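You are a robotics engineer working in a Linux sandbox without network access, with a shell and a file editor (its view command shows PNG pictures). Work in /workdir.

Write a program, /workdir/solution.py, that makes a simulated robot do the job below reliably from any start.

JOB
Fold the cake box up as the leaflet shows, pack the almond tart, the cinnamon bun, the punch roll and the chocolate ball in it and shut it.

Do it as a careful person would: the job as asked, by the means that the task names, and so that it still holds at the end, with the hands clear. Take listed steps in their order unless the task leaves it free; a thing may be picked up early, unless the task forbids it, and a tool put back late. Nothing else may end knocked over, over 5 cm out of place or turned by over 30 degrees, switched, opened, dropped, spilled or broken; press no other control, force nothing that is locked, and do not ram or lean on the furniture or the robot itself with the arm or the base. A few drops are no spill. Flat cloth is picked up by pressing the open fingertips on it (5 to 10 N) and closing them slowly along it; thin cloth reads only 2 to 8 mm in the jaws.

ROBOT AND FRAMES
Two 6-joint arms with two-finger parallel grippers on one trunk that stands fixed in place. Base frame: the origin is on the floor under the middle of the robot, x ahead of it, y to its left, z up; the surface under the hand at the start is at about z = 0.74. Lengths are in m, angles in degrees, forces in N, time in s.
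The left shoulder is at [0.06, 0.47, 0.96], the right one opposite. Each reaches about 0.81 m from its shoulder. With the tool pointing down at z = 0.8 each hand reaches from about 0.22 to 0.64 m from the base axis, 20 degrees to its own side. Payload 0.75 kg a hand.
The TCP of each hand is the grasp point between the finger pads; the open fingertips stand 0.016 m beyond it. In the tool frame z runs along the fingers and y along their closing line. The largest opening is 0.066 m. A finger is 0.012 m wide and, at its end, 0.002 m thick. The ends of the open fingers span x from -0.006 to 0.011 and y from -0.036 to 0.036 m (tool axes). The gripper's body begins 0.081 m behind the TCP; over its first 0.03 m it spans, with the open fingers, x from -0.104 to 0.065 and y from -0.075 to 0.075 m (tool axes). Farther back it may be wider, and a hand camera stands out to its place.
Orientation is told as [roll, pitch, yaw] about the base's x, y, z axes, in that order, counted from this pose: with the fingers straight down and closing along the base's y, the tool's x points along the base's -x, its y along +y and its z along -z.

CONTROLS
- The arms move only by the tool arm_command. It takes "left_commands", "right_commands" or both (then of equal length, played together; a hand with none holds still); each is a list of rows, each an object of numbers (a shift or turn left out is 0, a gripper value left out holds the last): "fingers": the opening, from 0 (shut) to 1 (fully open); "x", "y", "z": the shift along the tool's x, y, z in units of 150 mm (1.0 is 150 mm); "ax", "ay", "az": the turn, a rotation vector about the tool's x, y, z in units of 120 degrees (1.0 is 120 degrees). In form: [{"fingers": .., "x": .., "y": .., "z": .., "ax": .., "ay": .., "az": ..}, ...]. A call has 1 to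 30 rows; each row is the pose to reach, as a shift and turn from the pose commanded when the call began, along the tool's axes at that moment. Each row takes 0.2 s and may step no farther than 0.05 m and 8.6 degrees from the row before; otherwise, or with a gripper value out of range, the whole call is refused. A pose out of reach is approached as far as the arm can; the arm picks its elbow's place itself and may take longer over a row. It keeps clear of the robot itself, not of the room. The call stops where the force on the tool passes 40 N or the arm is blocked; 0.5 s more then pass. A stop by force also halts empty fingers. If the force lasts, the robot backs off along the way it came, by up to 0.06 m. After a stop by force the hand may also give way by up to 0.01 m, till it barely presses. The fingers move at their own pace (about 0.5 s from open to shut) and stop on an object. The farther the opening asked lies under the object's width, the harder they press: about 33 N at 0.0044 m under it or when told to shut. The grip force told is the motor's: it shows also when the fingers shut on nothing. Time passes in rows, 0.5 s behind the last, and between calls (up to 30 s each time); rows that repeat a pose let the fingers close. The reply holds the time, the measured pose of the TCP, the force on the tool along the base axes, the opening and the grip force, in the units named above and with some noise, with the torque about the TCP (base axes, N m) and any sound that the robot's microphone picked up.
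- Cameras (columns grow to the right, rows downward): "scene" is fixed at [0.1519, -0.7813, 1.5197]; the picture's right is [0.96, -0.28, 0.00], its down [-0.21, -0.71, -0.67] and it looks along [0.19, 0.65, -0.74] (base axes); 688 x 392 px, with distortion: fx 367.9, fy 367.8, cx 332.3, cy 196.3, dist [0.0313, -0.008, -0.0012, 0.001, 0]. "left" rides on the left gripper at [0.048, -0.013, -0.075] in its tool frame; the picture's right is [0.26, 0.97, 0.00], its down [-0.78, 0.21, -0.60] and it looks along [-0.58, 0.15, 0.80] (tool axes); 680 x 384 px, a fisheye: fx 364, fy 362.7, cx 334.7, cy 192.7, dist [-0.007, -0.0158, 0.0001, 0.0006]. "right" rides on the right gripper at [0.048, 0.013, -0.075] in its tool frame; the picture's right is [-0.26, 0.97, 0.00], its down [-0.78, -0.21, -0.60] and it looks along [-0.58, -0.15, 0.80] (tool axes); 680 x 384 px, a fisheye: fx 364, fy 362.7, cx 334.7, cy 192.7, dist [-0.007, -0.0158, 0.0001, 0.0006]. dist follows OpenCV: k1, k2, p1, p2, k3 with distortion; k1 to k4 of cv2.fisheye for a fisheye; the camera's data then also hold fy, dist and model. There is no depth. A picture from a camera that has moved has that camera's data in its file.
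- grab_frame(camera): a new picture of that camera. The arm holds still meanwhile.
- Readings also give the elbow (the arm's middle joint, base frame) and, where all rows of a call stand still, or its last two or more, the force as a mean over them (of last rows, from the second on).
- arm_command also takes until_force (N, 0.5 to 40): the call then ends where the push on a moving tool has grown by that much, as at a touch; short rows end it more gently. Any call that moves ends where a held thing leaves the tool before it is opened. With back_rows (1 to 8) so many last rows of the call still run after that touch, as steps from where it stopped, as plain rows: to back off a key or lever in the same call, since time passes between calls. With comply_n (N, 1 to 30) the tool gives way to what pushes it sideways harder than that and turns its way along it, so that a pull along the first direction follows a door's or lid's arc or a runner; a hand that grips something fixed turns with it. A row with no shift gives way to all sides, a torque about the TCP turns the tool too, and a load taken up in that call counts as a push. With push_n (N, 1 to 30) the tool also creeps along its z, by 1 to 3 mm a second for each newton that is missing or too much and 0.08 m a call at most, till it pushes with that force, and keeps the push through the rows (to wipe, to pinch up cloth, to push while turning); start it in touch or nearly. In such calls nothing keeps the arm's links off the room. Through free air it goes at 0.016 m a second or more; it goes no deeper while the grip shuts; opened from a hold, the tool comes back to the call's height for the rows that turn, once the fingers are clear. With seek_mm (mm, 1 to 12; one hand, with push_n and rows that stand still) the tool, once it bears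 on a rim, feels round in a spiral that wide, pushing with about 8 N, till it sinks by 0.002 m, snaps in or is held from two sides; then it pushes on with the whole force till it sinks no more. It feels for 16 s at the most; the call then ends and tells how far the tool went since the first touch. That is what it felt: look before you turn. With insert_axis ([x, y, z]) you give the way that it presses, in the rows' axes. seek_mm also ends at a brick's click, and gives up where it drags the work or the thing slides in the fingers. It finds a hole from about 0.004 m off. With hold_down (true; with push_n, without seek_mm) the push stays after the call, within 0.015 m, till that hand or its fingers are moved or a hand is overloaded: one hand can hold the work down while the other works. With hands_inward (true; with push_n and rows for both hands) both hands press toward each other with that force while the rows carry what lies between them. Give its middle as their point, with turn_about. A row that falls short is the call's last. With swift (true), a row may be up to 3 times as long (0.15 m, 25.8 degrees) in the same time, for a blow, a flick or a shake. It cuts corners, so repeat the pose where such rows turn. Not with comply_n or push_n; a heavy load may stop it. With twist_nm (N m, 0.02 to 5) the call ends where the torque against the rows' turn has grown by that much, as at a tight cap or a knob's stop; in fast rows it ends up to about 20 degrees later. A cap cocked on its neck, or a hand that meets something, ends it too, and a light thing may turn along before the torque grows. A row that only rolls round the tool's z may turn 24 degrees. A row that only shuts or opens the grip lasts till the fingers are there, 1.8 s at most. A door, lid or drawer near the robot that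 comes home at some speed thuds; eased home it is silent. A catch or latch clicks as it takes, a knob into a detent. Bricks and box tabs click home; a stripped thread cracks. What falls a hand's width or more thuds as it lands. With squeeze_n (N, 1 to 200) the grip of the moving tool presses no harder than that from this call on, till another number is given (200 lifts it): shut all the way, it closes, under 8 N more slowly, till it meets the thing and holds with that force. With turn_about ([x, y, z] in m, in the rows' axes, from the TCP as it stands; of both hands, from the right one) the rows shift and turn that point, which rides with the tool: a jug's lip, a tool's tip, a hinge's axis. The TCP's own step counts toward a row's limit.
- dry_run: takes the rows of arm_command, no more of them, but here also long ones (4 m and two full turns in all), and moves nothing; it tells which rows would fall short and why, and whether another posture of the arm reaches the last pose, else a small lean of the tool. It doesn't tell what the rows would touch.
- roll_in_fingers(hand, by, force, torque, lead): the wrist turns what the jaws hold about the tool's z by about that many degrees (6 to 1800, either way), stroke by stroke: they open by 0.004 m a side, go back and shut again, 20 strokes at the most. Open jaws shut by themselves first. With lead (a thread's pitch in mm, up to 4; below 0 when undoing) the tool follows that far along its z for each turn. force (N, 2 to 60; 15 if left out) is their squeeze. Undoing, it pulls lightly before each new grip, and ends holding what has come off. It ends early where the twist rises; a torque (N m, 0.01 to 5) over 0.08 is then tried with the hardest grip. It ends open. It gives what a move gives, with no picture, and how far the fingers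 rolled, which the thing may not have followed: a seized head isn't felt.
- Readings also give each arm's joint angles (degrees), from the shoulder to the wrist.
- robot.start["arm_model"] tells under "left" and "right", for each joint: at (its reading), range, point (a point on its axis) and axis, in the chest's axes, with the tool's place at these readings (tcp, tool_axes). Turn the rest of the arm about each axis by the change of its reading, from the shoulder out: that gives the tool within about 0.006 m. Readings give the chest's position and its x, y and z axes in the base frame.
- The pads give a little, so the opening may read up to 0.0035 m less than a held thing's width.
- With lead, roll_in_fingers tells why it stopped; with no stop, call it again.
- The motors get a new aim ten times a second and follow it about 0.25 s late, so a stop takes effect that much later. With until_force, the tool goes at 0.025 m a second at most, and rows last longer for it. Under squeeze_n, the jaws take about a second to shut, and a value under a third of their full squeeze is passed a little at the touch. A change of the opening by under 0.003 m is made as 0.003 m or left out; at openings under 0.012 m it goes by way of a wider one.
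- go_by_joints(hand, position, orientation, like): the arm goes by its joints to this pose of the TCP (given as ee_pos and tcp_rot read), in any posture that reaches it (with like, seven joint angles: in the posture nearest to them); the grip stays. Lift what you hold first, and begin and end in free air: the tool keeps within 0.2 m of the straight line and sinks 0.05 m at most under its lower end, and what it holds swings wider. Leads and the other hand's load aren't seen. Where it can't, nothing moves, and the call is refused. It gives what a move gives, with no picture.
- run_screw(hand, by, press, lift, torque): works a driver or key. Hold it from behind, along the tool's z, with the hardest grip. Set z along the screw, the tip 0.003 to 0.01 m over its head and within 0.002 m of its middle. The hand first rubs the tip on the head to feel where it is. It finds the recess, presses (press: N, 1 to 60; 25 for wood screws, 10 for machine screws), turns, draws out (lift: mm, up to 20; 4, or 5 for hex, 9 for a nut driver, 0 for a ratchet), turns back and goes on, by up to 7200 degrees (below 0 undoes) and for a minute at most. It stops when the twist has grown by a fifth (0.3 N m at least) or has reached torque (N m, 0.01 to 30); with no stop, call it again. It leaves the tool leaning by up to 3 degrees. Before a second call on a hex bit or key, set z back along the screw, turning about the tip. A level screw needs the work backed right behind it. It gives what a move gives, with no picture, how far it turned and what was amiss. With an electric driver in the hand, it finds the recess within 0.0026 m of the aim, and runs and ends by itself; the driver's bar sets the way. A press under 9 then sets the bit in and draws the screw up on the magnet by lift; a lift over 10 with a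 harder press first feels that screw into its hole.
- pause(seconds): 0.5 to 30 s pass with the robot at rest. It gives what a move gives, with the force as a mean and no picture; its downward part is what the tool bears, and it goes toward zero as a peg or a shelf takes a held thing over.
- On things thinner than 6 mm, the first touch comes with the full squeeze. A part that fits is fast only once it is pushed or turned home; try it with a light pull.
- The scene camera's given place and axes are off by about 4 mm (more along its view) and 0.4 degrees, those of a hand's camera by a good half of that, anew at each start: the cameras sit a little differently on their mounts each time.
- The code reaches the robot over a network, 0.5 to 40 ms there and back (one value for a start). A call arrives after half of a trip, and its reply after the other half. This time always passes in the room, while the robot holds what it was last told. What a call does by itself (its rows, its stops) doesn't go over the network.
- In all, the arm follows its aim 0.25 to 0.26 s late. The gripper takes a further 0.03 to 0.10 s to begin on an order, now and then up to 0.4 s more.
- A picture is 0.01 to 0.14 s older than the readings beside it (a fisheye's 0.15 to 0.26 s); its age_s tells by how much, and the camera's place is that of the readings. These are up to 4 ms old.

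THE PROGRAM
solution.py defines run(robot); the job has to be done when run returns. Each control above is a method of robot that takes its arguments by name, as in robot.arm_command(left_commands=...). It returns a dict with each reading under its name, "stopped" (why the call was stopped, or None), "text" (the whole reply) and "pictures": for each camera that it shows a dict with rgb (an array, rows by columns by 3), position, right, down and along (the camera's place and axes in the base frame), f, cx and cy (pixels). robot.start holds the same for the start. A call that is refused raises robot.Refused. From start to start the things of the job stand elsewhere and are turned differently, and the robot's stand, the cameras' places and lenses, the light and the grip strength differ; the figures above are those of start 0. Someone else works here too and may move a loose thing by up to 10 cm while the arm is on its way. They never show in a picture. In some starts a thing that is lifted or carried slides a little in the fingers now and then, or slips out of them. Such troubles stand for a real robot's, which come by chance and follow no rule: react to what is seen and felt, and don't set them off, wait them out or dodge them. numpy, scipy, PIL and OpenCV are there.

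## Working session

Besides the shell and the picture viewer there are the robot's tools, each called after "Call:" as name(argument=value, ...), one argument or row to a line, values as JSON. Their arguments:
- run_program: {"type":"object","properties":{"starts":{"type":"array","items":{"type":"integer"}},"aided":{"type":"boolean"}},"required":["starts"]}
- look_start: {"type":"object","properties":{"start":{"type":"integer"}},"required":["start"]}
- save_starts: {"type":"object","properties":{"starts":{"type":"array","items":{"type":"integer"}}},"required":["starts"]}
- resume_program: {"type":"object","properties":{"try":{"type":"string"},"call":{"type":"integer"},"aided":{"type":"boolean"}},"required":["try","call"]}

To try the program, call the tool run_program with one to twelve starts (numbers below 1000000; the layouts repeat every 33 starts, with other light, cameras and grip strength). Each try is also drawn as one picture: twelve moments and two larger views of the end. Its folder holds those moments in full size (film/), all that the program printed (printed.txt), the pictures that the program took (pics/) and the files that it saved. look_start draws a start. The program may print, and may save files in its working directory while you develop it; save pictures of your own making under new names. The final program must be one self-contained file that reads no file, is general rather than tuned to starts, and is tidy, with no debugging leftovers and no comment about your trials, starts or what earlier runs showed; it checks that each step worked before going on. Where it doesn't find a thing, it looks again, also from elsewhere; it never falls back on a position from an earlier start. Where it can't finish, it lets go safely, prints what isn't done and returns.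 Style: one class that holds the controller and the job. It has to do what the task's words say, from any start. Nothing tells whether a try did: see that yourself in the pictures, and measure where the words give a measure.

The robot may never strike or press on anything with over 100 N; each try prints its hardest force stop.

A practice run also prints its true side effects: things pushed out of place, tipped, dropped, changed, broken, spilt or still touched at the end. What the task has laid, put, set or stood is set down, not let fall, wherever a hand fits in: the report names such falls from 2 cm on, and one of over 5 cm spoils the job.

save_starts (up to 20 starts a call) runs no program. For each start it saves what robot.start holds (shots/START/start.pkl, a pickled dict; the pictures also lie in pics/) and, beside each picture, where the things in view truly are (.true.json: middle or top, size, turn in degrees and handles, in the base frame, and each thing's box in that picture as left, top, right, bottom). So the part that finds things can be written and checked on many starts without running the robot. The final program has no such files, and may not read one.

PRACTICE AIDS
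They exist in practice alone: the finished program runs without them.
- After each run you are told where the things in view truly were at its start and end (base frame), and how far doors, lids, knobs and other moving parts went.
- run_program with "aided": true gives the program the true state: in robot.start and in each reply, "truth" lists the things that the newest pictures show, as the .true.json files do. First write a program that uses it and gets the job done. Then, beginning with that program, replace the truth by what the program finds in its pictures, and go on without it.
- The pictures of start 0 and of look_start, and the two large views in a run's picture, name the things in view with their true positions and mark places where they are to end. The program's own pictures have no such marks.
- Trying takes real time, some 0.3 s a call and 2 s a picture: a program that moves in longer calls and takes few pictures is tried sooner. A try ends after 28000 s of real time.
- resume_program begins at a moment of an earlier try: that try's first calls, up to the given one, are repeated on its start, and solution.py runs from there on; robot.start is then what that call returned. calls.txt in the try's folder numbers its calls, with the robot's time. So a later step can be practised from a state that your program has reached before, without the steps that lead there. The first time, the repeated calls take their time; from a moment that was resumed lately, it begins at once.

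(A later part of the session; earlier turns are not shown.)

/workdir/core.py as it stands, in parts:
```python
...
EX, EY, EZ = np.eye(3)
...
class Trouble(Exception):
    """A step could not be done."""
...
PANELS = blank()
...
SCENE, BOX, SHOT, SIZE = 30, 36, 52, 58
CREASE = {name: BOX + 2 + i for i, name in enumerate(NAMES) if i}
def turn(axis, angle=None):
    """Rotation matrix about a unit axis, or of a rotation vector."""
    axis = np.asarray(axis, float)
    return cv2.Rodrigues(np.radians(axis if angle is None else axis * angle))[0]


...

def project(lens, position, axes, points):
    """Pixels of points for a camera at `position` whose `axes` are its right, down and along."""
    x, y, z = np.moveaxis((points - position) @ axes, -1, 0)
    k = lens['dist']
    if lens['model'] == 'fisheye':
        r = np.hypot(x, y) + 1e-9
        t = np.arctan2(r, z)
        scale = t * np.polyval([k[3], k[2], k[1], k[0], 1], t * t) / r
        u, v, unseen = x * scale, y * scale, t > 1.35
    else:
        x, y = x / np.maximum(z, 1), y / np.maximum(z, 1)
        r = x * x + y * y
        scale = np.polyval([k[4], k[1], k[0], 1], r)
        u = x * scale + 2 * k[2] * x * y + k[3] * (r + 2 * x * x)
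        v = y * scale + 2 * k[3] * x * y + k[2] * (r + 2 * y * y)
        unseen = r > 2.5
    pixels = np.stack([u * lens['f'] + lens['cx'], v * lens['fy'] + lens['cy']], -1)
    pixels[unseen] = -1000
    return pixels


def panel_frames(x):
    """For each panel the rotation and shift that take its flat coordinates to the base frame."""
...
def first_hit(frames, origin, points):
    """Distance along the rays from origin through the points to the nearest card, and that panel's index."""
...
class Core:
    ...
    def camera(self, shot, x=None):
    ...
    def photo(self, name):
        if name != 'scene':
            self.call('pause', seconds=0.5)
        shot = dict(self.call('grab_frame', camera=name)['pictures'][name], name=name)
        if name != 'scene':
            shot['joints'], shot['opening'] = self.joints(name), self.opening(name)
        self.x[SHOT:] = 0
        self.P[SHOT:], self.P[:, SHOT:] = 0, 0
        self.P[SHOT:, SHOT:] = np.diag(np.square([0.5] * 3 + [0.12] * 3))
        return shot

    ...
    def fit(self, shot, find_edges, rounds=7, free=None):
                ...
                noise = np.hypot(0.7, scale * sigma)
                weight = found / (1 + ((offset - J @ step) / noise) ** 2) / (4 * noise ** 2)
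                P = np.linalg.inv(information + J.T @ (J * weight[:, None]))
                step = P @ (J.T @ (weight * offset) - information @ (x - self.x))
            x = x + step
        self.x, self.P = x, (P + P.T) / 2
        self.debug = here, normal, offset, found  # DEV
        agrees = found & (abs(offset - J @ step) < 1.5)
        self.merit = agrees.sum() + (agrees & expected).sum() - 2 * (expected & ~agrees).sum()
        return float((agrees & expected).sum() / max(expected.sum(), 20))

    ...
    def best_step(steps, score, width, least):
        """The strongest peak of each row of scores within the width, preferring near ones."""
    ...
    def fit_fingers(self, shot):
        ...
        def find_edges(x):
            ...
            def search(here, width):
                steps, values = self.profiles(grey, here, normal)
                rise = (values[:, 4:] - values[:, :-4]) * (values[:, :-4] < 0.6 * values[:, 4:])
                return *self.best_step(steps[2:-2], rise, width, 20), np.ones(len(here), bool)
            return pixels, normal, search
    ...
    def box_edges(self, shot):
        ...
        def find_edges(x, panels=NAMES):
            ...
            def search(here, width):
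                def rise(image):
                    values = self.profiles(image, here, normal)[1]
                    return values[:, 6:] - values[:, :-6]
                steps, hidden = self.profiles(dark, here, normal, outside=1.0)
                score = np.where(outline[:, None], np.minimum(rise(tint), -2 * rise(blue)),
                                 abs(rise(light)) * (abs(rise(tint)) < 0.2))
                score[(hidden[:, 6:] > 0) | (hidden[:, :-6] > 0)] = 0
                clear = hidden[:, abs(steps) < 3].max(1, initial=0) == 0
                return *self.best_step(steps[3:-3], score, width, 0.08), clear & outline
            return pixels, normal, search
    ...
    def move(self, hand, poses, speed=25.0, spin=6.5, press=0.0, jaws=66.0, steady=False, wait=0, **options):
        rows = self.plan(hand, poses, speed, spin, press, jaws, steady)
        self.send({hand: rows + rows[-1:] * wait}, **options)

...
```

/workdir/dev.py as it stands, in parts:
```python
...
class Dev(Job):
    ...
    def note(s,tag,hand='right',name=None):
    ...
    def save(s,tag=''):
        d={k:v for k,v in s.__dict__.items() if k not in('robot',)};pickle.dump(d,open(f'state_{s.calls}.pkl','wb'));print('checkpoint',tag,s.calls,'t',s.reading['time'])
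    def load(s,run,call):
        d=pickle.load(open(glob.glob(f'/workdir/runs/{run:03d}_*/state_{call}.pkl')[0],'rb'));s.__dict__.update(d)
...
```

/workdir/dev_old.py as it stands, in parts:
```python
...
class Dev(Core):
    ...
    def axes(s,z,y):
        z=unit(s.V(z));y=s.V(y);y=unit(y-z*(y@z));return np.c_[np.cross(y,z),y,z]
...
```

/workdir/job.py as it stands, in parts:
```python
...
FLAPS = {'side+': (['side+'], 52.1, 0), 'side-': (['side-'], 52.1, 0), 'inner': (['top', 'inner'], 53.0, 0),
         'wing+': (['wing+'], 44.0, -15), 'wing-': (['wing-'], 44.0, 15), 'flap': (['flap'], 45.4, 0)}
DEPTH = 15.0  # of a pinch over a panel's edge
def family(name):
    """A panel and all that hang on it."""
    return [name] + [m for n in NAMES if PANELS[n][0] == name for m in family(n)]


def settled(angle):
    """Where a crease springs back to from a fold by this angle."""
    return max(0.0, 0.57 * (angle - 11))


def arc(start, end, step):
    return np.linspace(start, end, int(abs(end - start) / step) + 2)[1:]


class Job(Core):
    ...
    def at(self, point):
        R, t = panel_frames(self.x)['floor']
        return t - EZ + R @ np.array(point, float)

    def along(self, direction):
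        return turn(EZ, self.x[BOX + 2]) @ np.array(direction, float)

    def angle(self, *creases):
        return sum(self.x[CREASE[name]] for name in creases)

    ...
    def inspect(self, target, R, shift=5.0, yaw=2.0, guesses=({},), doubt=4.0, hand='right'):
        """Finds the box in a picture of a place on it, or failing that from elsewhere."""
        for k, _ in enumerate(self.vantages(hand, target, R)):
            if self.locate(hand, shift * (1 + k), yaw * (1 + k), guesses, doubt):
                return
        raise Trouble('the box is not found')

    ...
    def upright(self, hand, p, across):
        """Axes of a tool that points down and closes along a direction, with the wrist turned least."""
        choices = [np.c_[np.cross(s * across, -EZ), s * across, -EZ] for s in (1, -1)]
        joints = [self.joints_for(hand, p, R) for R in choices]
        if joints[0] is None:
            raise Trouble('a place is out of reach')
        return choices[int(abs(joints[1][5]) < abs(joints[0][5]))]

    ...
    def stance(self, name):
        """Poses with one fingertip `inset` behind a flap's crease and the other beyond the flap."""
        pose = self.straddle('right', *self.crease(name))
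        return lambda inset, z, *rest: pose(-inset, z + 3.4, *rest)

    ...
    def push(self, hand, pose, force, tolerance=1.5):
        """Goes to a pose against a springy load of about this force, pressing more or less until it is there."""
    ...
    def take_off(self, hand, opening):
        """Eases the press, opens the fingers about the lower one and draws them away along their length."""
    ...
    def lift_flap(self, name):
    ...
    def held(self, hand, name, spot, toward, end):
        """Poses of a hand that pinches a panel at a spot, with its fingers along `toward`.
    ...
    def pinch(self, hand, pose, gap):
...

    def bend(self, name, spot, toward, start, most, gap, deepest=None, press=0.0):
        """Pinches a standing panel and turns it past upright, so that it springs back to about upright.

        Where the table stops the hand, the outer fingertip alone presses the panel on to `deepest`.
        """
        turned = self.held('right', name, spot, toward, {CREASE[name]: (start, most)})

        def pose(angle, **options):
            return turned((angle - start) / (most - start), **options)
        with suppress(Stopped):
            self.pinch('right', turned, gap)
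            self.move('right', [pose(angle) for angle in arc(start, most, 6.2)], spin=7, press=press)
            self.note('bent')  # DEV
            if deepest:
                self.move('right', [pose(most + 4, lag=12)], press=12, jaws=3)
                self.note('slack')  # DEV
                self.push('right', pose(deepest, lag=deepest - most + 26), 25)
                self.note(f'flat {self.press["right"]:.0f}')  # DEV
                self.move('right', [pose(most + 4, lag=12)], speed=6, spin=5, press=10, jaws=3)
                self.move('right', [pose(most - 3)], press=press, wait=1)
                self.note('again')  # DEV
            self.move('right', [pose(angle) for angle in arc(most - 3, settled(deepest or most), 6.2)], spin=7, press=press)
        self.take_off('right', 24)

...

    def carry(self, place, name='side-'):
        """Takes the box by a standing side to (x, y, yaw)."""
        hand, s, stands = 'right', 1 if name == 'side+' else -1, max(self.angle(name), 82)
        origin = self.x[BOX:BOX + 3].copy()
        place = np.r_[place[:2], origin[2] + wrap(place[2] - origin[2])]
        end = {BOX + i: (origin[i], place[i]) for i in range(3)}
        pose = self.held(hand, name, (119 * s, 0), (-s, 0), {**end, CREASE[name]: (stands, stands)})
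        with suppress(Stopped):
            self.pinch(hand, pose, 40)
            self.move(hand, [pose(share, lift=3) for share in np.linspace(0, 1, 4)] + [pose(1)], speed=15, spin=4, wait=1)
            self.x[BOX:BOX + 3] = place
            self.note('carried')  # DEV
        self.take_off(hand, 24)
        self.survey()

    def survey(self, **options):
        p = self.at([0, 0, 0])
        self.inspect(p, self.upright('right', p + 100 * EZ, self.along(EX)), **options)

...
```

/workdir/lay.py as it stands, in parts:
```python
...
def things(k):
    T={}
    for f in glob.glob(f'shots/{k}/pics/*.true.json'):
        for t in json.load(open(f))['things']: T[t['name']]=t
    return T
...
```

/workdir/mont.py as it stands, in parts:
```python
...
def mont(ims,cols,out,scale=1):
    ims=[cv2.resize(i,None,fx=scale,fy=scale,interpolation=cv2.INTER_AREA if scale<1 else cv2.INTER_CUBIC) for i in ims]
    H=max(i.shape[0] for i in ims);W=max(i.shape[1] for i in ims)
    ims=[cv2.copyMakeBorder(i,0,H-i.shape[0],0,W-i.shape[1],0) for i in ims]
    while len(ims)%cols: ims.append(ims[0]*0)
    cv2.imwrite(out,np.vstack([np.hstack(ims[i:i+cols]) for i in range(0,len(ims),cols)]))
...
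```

View /workdir/v/a.png

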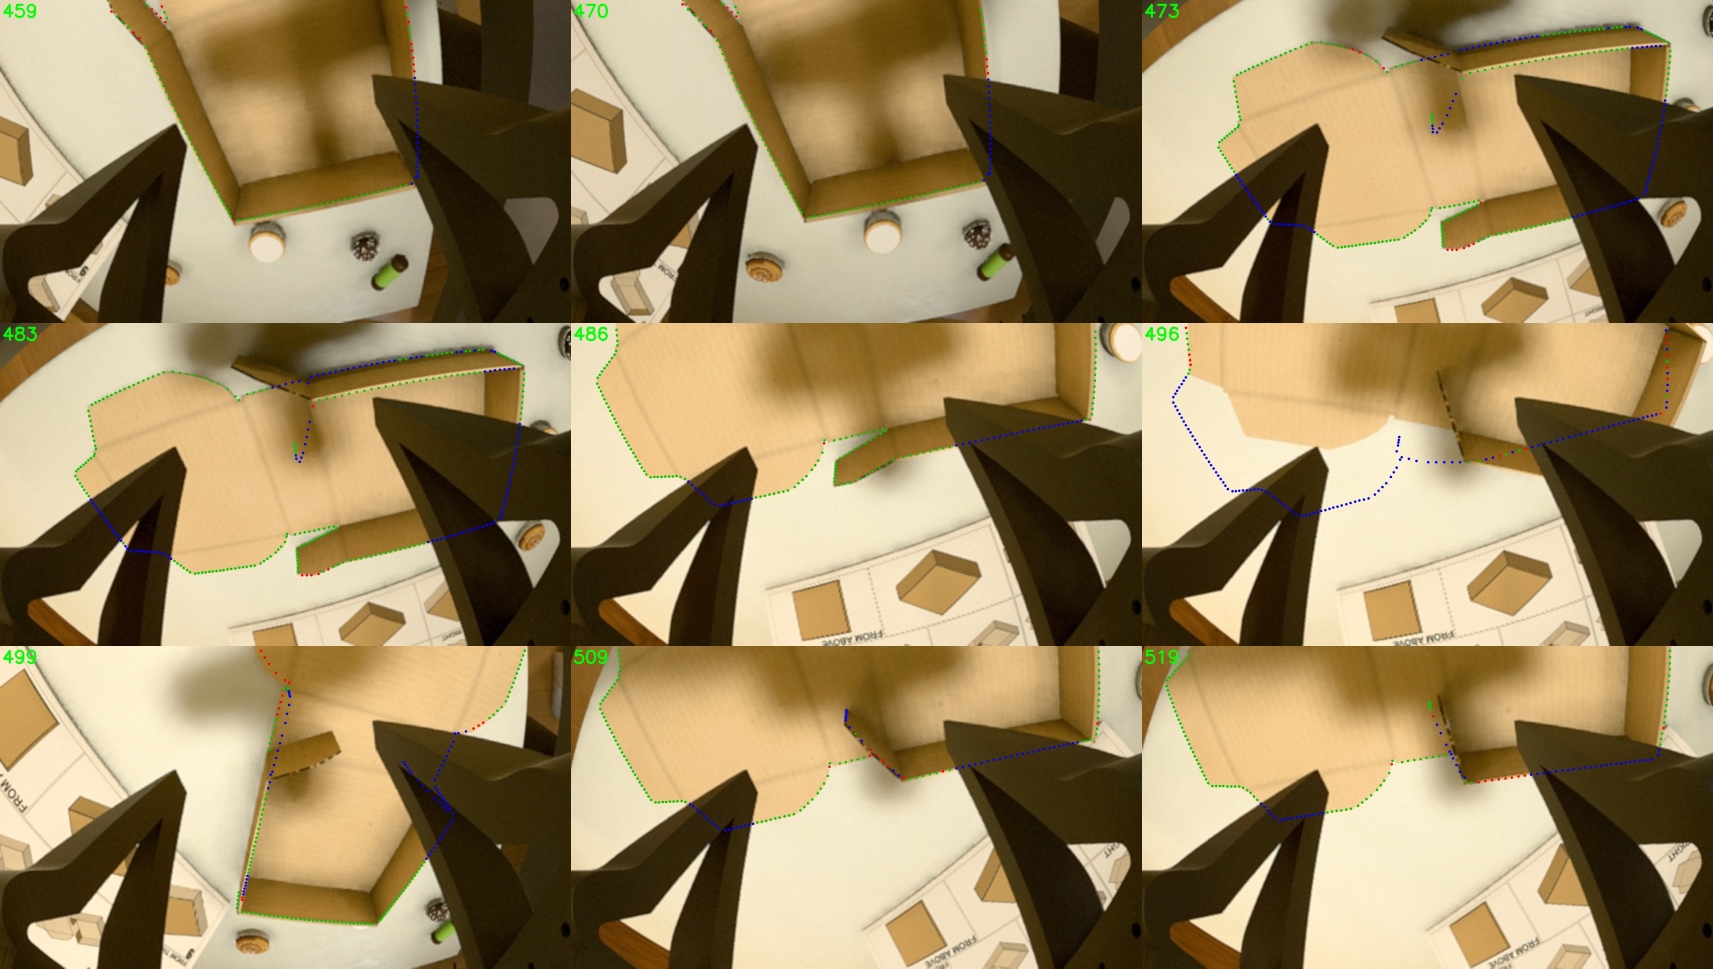

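```bash
cd /workdir && python3 - <<'E'
s=open('job.py').read()
a=s.index("    def bend(self")
b=s.index("    def carry(self")
s=s[:a]+'''    def bend(self, name, spot, toward, start, most, gap, deepest=None, tilt=0.0):
        """Pinches a standing panel and turns it past upright, so that it springs back to about upright.

        Where the table stops the hand, the outer fingertip alone presses the panel on to `deepest`.
        A tilt presses the box's far edge on the table, which keeps the box from turning along.
        Returns whether the fingers had the panel.
        """
        turned = self.held('right', name, spot, toward, {CREASE[name]: (start, most)})
        corner, tilted, press, done = self.at([*PANELS[name][1], 0]), turn(self.along(EX), tilt), 0 if tilt else 3, False

        def pose(angle, **options):
            p, R, opening = turned((angle - start) / (most - start), **options)
            return corner + tilted @ (p - corner) + 0.5 * abs(tilt) * EZ, tilted @ R, opening
        with suppress(Stopped):
            self.pinch('right', turned, gap)
            self.move('right', [pose(angle) for angle in [start, *arc(start, most, 6.2)]], spin=7, press=press)
            self.note('bent')  # DEV
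            if deepest:
                self.move('right', [pose(most + 4, lag=12)], press=12, jaws=3)
                self.note('slack')  # DEV
                self.push('right', pose(deepest, lag=deepest - most + 26), 25)
                self.note(f'flat {self.press["right"]:.0f}')  # DEV
                self.move('right', [pose(most + 4, lag=12)], speed=6, spin=5, press=10, jaws=3)
                self.move('right', [pose(most - 3)], press=press, wait=1)
                self.note('again')  # DEV
            rest = settled(deepest or most)
            self.move('right', [*map(pose, arc(most - 3, rest, 6.2)), turned((rest - start) / (most - start))], spin=7, press=press)
            done = True
        self.take_off('right', 24)
        return done

    def fold_wall(self, name, deepest=160, least=82):
        """Folds a side, a wing or the lid's flap up from flat."""
        _, point, axis, _ = PANELS[name]
        out = np.array([-axis[1], axis[0]])
        spot = point + FLAPS[name][2] * np.array(axis) + (FLAPS[name][1] - DEPTH) * out
        self.lift_flap(name)
        for attempt in range(4):
            self.bend(name, spot, -out, max(self.angle(name), 77), 145, 44, deepest + 3 * attempt)
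            guesses = [{name: angle, **dict.fromkeys(family(name)[1:], ears)} for angle, ears in ((87, -25), (72, 0))]
            self.inspect(*self.stance(name)(7, 0, 0, 55)[:2], guesses=guesses, doubt=8)
            if self.angle(name) > least:
                return
        raise Trouble(f'the {name} does not stay up')

    def fold_ear(self, name):
        """Turns an ear or heel of a standing side inward."""
        sx, sy = np.sign(PANELS[name][1])
        angles, bent = (-35, -10), False
        for _ in range(5):
            p = self.at([75 * sx, 90 * sy, 0])
            R = self.upright('right', p + 100 * EZ, self.along([0.8 * sy, 0.6 * sx, 0]))
            self.inspect(p, R, 8, 4, [{name: angle} for angle in angles], 10)
            if bent and self.angle(name) > 66:
                return
            start = max(self.angle(name), -15)
            bent = self.bend(name, (119.5 * sx, 120 * sy), (-sx, 0), start, 162, 50, tilt=3 * sy)
            angles = (80, 60, 35) if bent else (80, 55, 25, -10, -35)
        raise Trouble(f'the {name} does not stay in')

'''+s[b:]
s=s.replace("""        p = self.at([0, 0, 0])
        self.inspect(p, self.upright('right', p + 100 * EZ, self.along(EX)), **options)""","""        p = self.at([0, 70, 0])
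        self.inspect(p, self.upright('right', p + 100 * EZ, self.along(EY)), **options)""")
open('job.py','w').write(s)
s=open('core.py').read()
s=s.replace("""                return *self.best_step(steps[3:-3], score, width, 0.08), clear & outline""","""                return *self.best_step(steps[3:-3], score, width, 0.08), clear * np.where(outline, 1, 0.4)""")
s=s.replace("""        self.merit = agrees.sum() + (agrees & expected).sum() - 2 * (expected & ~agrees).sum()
        return float((agrees & expected).sum() / max(expected.sum(), 20))""","""        self.merit = expected @ np.where(agrees, 2, -2)
        return float(expected @ agrees / max(expected.sum(), 20))""")
s=s.replace("np.ones(len(here), bool)","np.ones(len(here))")
open('core.py','w').write(s)
E
cat > solution.py <<'E'
import sys;sys.path.insert(0,'/workdir')
from dev import *
def run(robot):
    s=Dev(robot);s.load(50,470)
    s.survey(shift=8)
    s.fold_ear('heel+');s.fold_ear('heel-');s.save()
    s.carry(np.array([390,-130,180.]));s.save()
    s.lift_flap('wing+');s.save()
    s.lift_flap('wing-');s.save()
    s.fold_wall('flap');s.photo('scene');s.save()
E
```

```text
(no output)
```

Call:
resume_program(
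  try="050_start28",
  call=470,
  aided=true,
)

```text
start 28: the program crashed; ended at 685 s after 75 calls; force stops 0; side effects: none; picture: runs/051_start28/film.png
truly, at the start (base frame, m): cake box middle [0.349, -0.249, 0.741], turned 167.0 degrees; almond tart middle [0.412, 0.036, 0.752], turned 81.0 degrees; cake box inside top [0.349, -0.25, 0.742], turned 167.0 degrees; cinnamon bun middle [0.583, 0.078, 0.753], turned -101.0 degrees; punch roll middle [0.266, 0.167, 0.752], turned 53.0 degrees; chocolate ball middle [0.298, 0.084, 0.756], turned -142.0 degrees; cake box right side middle [0.242, -0.225, 0.741], turned to -0.0 degrees (shut 90.0, open 0.0); cake box front wall middle [0.374, -0.138, 0.741], turned to -0.0 degrees (shut 90.0, open 0.0); cake box back wall middle [0.324, -0.359, 0.741], turned to -0.0 degrees (shut 90.0, open 0.0); cake box left side middle [0.456, -0.273, 0.741], turned to -0.0 degrees (shut 90.0, open 0.0); cake box right front ear middle [0.267, -0.113, 0.741], turned to -0.0 degrees (shut 90.0, open 0.0); cake box inner wall middle [0.386, -0.083, 0.741], turned to -0.0 degrees (shut 90.0, open 0.0); cake box wall top middle [0.38, -0.111, 0.741], turned to -0.0 degrees (shut 90.0, open 0.0); cake box right back ear middle [0.218, -0.334, 0.741], turned to 0.0 degrees (shut 90.0, open 0.0); cake box left front ear middle [0.481, -0.162, 0.741], turned to -0.0 degrees (shut 90.0, open 0.0); cake box left back ear middle [0.431, -0.382, 0.741], turned to 0.0 degrees (shut 90.0, open 0.0)
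truly, at the end (base frame, m): cake box middle [0.417, -0.093, 0.741], turned 161.0 degrees; almond tart middle [0.412, 0.042, 0.752], turned 77.0 degrees; cake box inside top [0.417, -0.094, 0.742], turned 161.0 degrees; cinnamon bun middle [0.583, 0.078, 0.753], turned -101.0 degrees; punch roll middle [0.266, 0.167, 0.752], turned 53.0 degrees; chocolate ball middle [0.298, 0.084, 0.756], turned -142.0 degrees; cake box left back ear middle [0.441, -0.196, 0.766], turned to 78.9 degrees (shut 90.0, open 0.0); cake box back wall middle [0.381, -0.2, 0.741], turned to -0.0 degrees (shut 90.0, open 0.0); cake box left side middle [0.496, -0.119, 0.767], turned to 91.5 degrees (shut 90.0, open 0.0); cake box right back ear middle [0.336, -0.159, 0.766], turned to 81.2 degrees (shut 90.0, open 0.0); cake box lid middle [0.346, -0.304, 0.741], turned to 0.0 degrees (shut 90.0, open 0.0); cake box right side middle [0.338, -0.066, 0.767], turned to 91.5 degrees (shut 90.0, open 0.0); cake box left lid wing middle [0.441, -0.339, 0.741], turned to 0.5 degrees (shut 90.0, open 0.0); cake box wall top middle [0.444, -0.012, 0.793], turned to 85.5 degrees (shut 90.0, open 0.0); cake box left front ear middle [0.495, -0.029, 0.766], turned to 89.6 degrees (shut 90.0, open 0.0); cake box inner wall middle [0.443, -0.015, 0.768], turned to 93.7 degrees (shut 90.0, open 0.0)
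truly, parts that move: cake box right side turns from 90 (shut) to 0 (open) degrees: -0 at the start, -0 to 91.5 on the way, 91.5 at the end; cake box front wall turns from 90 (shut) to 0 (open) degrees: -0 at the start, -0 to 89.5 on the way, 89.5 at the end; cake box back wall turns from 90 (shut) to 0 (open) degrees: -0 at the start, -1.6 to 0.8 on the way, -0 at the end; cake box left side turns from 90 (shut) to 0 (open) degrees: -0 at the start, -0 to 91.5 on the way, 91.5 at the end; cake box right front ear turns from 90 (shut) to 0 (open) degrees: -0 at the start, -0 to 89.6 on the way, 89.6 at the end; cake box inner wall turns from 90 (shut) to 0 (open) degrees: -0 at the start, -0 to 93.7 on the way, 93.7 at the end; cake box wall top turns from 90 (shut) to 0 (open) degrees: -0 at the start, -0 to 85.5 on the way, 85.5 at the end; cake box right back ear turns from 90 (shut) to 0 (open) degrees: 0 at the start, -36.7 to 158.3 on the way, 81.2 at the end
heel+': (75, 82), 'heel-': (-20, -20)} [136.0, 136.0]
[498] pinched: tips [-92.3 118.5  37. ] [-93.3 118.2  37.1] op 1.1 g 24.8 F [5. 2. 1.] | box [ 384.8 -121.9  182.1] 0 side+ 92 side- 90 heel+ 82 heel- -16
[499] bent: tips [-69.2  52.2  37.6] [-68.2  52.7  37.6] op 1.1 g 24.7 F [7. 6. 4.] | box [ 393.2 -111.9  177.4] 0 side+ 92 side- 92 heel+ 82 heel- 157
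[505] see right 0.72 box [ 389.6 -112.7  177. ] err [-2.4 -1.4  0.9] {'top': (90, 86), 'heel+': (75, 82), 'heel-': (35, 80)} [83.2, 79.6, 92.0]
[510] pinched: tips [-63.1 113.1  37.6] [-63.1 113.1  37.6] op 0.0 g 21.3 F [ 0. -0. -4.] | box [ 392.4 -111.1  176.2] 0 side+ 92 side- 92 heel+ 82 heel- 82
[515] see right 0.73 box [ 390.2 -111.9  177. ] err [-2.1 -0.8  0.7] {'top': (90, 86), 'inner': (90, 94), 'heel+': (75, 82), 'heel-': (59, 82)} [103.6, 106.0, 74.8, 42.0, 40.0]
[520] pinched: tips [-50.1 103.3  34.6] [-50.6 104.3  34.6] op 1.1 g 23.4 F [-3. -3.  6.] | box [ 392.5 -111.   177. ] 0 side+ 92 side- 92 heel+ 81 heel- 60
[521] bent: tips [-68.5  48.9  38. ] [-67.5  49.3  37.9] op 1.1 g 23.6 F [5. 5. 2.] | box [ 398.1 -106.1  172.9] 1 side+ 92 side- 92 heel+ 81 heel- 158
[527] see right 0.72 box [ 403.6 -100.7  168.8] err [-2.  -0.2  0.8] {'top': (90, 86), 'inner': (90, 94), 'heel+': (77, 81), 'heel-': (35, 77)} [83.2, 80.80000000000001, 88.8]
[532] pinched: tips [-62.6 114.2  36.7] [-62.6 114.2  36.7] op 0.0 g 22.6 F [-1.  0. -4.] | box [ 405.8 -100.6  168. ] 0 side+ 92 side- 92 heel+ 81 heel- 86
[537] see right 0.73 box [ 403.4 -100.9  168.8] err [-2.4 -0.5  0.9] {'top': (90, 86), 'inner': (90, 94), 'heel+': (77, 81), 'heel-': (83, 86)} [99.19999999999999, 97.2, 66.8, 36.0, 36.0]
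[542] pinched: tips [-46.1  89.4  35.6] [-46.2  90.2  35.6] op 0.8 g 28.4 F [-4. -5. -0.] | box [ 406.3 -103.1  167.6] 0 side+ 92 side- 92 heel+ 81 heel- 82
[543] bent: tips [-68.4  50.   37.8] [-67.6  50.3  37.8] op 0.8 g 29.4 F [4. 6. 2.] | box [412.4 -95.3 164.1] 1 side+ 92 side- 92 heel+ 81 heel- 157
Traceback (most recent call last):
  File "solution.py", line 6, in run
    s.fold_ear('heel+');s.fold_ear('heel-');s.save()
                        ~~~~~~~~~~^^^^^^^^^
  File "/workdir/job.py", line 409, in fold_ear
    raise Trouble(f'the {name} does not stay in')
core.Trouble: the heel- does not stay in
```

```bash
cd /workdir && cut -c1-260 runs/051_start28/printed.txt | head -8; python3 mont.py 51 fit 3 0.46 0:6
```

```text
[473] see right 0.96 box [ 385.9 -126.4  180.2] err [-1.2  0.5  0.2] {'top': (90, 86), 'inner': (90, 94)} 
[476] see right 0.85 box [ 388.5 -125.5  179.7] err [ 1.4  1.3 -0.3] {'top': (90, 86), 'heel+': (-37, -37)} [88.0, 84.0]
[481] pinched: tips [ 93.  119.1  36.8] [ 93.8 118.9  36.8] op 0.8 g 28.3 F [-3. -4. -0.] | box [ 386.7 -123.9  180.8] 0 side+ 90 side- 90 heel+ -16 heel- -20
[482] bent: tips [70.5 51.1 38.5] [69.7 51.4 38.5] op 0.8 g 28.8 F [-5. -5. -2.] | box [ 386.4 -119.9  182.2] 1 side+ 92 side- 90 heel+ 158 heel- -20
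[488] see right 0.64 box [ 388.4 -123.2  181. ] err [ 3.1 -1.1 -0.9] {'top': (90, 86), 'heel+': (80, 82)} [27.200000000000003, 21.6, 23.599999999999998]
[491] see right 0.83 box [ 386.  -121.1  181.8] err [ 0.8  0.9 -0.1] {'top': (90, 86), 'inner': (90, 94), 'heel+': (75, 82)} [205.2, 213.2, 205.2]
[494] see right 0.78 box [ 384.6 -121.5  182.2] err [-0.6  0.6  0.3] {'top': (90, 86), 'heel+': (75, 82), 'heel-': (-20, -20)} [136.0, 136.0]
[498] pinched: tips [-92.3 118.5  37. ] [-93.3 118.2  37.1] op 1.1 g 24.8 F [5. 2. 1.] | box [ 384.8 -121.9  182.1] 0 side+ 92 side- 90 heel+ 82 heel- -16
```

View /workdir/v/a.png

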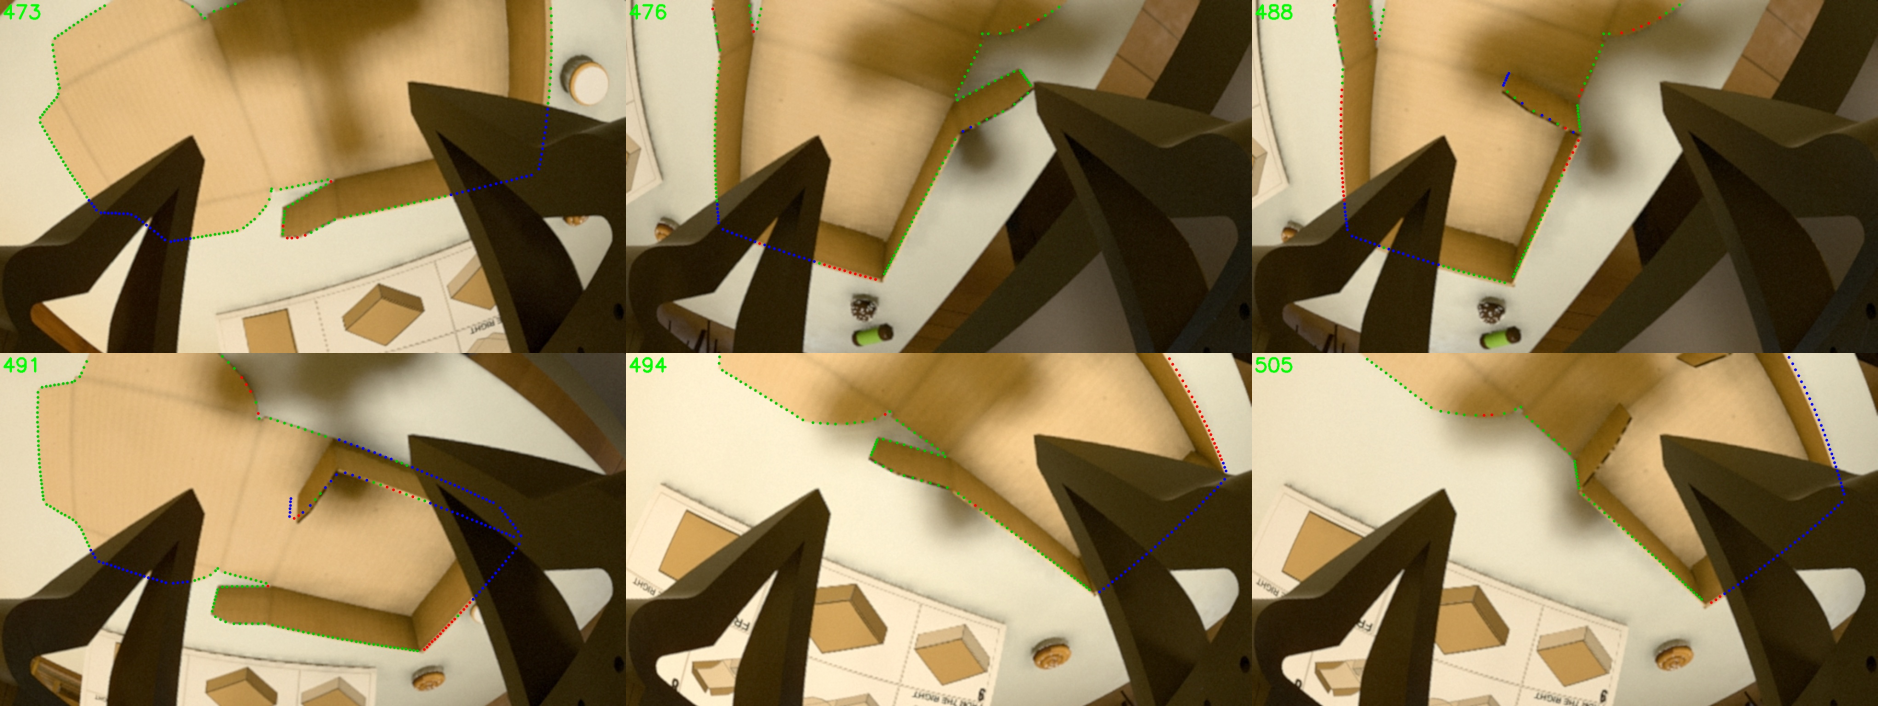

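```bash
cd /workdir && cat > off.py <<'E'
from dev import *
class Fake:
    start={}
def loadshot(run,call):
    shot,x,P,xt,T=pickle.load(open(glob.glob(f'/workdir/runs/{run:03d}_*/shot_{call:04d}.pkl')[0],'rb'))
    s=Dev(Fake());s.x=x.copy();s.P=P.copy();s.calls=call;s.reply={'truth':list(T.values())};return s,shot,xt
E
cat > t1.py <<'E'
from off import *
ims=[]
for run,call,c in((51,488,(290,110)),(51,491,(345,160)),(51,505,(385,100)),(50,499,(365,190))):
    s,shot,xt=loadshot(run,call);im=shot['rgb'][c[1]-60:c[1]+60,c[0]-70:c[0]+70].astype(np.float32)
    g=cv2.GaussianBlur(im,(0,0),.8);tint=np.log((g[...,0]+8)/(g[...,2]+8));light=np.log(g.mean(2)+8)
    row=[im[...,::-1],np.repeat((tint*140)[...,None],3,2),np.repeat(((light-3.5)*120)[...,None],3,2)]
    ims.append(np.vstack([cv2.resize(np.clip(r,0,255).astype(np.uint8),None,fx=2.5,fy=2.5,interpolation=cv2.INTER_CUBIC) for r in row]))
    print(np.percentile(tint,[1,10,50,90,99]),np.percentile(im.max(2),[0.1,1,10]),0.27*np.percentile(shot['rgb'].max(2),90))
cv2.imwrite('v/a.png',np.hstack(ims))
E
python3 t1.py
```

```text
[0.6 0.7 1.1 1.9 2.1] [54. 74. 92.] 59.67
[0.5 0.6 0.7 1.8 2. ] [48.8 58.  98. ] 61.290000000000006
[0.3 0.4 0.9 1.8 2.1] [51. 54. 98.] 63.99
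[0.2 0.6 0.7 1.5 1.9] [ 59.8  89.  121. ] 67.77000000000001
```

View /workdir/v/a.png

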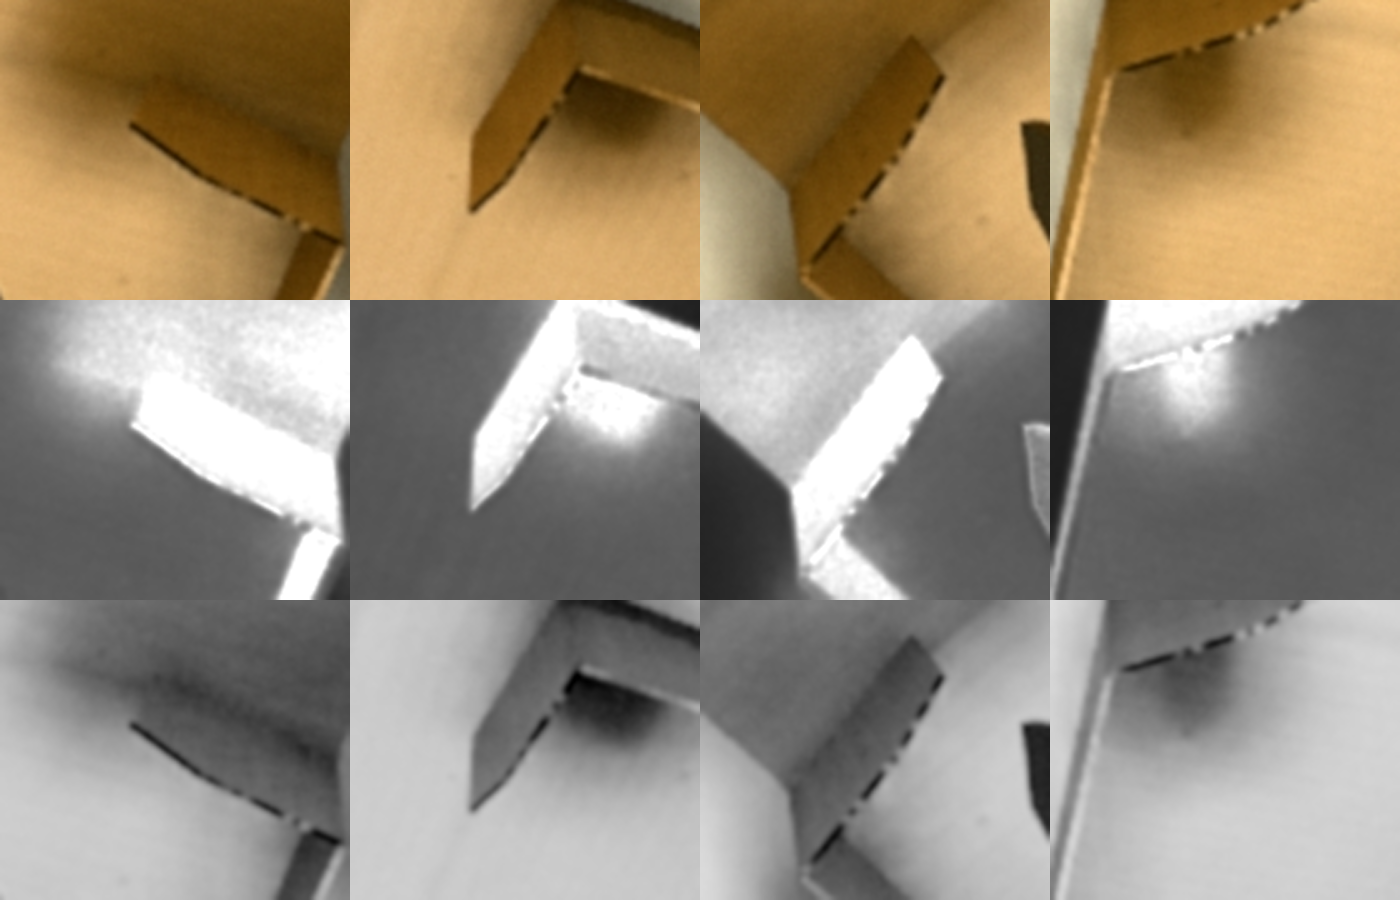

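```bash
cd /workdir && ls shots/3 shots/3/pics && cat > t2.py <<'E'
from off import *
from lay import things
from mont import mont
ims=[]
for k in (0,3,5,8,12,14,17,19,22,25,28,31):
    st=pickle.load(open(f'shots/{k}/start.pkl','rb'))
    im=st['pictures']['right']['rgb'][...,::-1].copy();cv2.putText(im,str(k),(5,30),0,1,(0,255,0),2);ims.append(im)
mont(ims,4,'v/a.png',0.66)
E
python3 t2.py
```

```text
shots/3:
pics
start.pkl

shots/3/pics:
000_left.json
000_left.png
000_left.true.json
000_right.json
000_right.png
000_right.true.json
000_scene.json
000_scene.png
000_scene.true.json
```

View /workdir/v/a.png

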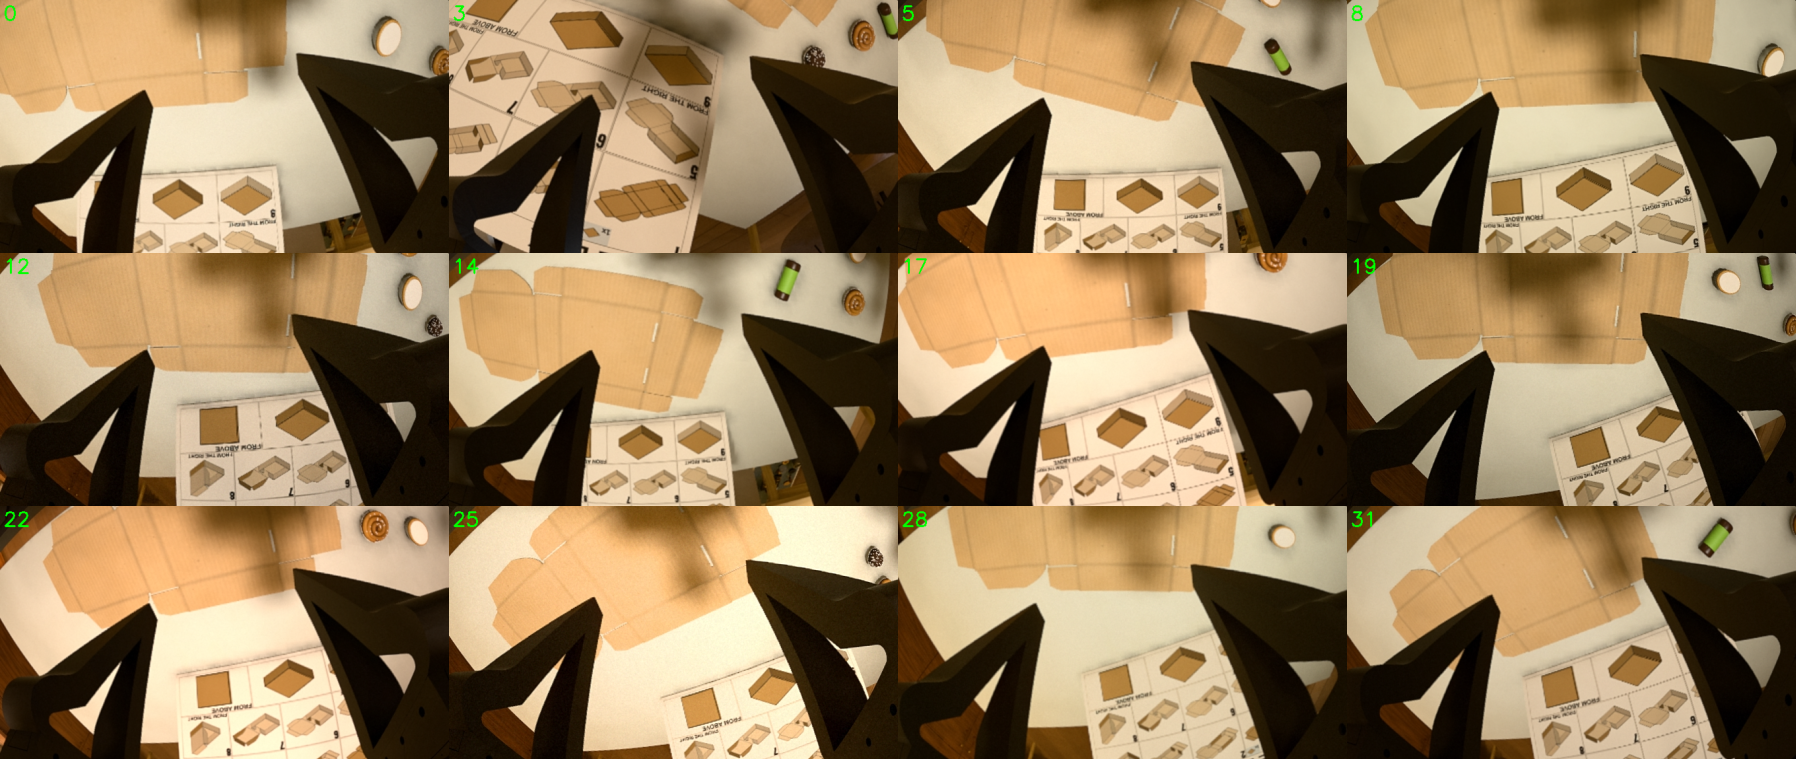

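```bash
cd /workdir && cat > t3.py <<'E'
from off import *
from lay import things
from mont import mont
def rays(shot,uv):
    K=np.array([[shot['f'],0,shot['cx']],[0,shot['fy'],shot['cy']],[0,0,1.]])
    u=cv2.fisheye.undistortPoints(uv[:,None].astype(float),K,np.array(shot['dist'][:4]))[:,0] if shot['model']=='fisheye' else cv2.undistortPoints(uv[:,None].astype(float),K,np.array(shot['dist']))[:,0]
    return np.c_[u,np.ones(len(u))]
def plot(shot,eye,axes,x,tag):
    h,w=shot['rgb'].shape[:2];uv=np.stack(np.meshgrid(np.arange(0,w,2),np.arange(0,h,2)),-1);sh=uv.shape[:2];uv=uv.reshape(-1,2)
    d=rays(shot,uv)@axes.T;dep,wh=first_hit(panel_frames(x),eye,eye+d);card=(wh>=0).reshape(sh).astype(np.uint8)
    k=np.ones((9,9),np.uint8);inn=cv2.erode(card,k).ravel()>0;out=(cv2.dilate(card,np.ones((31,31),np.uint8))-cv2.dilate(card,k)).ravel()>0
    g=cv2.GaussianBlur(shot['rgb'].astype(np.float32),(0,0),.8)[uv[:,1],uv[:,0]]
    im=np.full((280,280,3),255,np.uint8)
    for m,c in((inn,(0,0,255)),(out,(255,0,0))): im[279-g[m,2].astype(int),g[m,0].astype(int)]=c
    cv2.line(im,(0,279),(279,0),(0,0,0));cv2.putText(im,tag,(5,20),0,.6,(0,0,0));return im
ims=[]
for run,call in((51,488),(51,491),(51,505),(50,499),(50,459),(50,486)):
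    s,shot,xt=loadshot(run,call);ims.append(plot(shot,*s.camera(shot,xt),xt,str(call)))
for k in (0,5,8,12,14,17,19,22,25,31,7,9):
    st=pickle.load(open(f'shots/{k}/start.pkl','rb'));shot=st['pictures']['right'];b=things(k)['cake box'];x=np.zeros(SIZE);x[BOX:BOX+3]=[b['centre'][0]*1000,b['centre'][1]*1000,b['yaw']]
    ims.append(plot(shot,1000*np.array(shot['position']),np.c_[shot['right'],shot['down'],shot['along']],x,f's{k}'))
mont(ims,6,'v/a.png',1)
E
python3 t3.py
```

```text
(no output)
```

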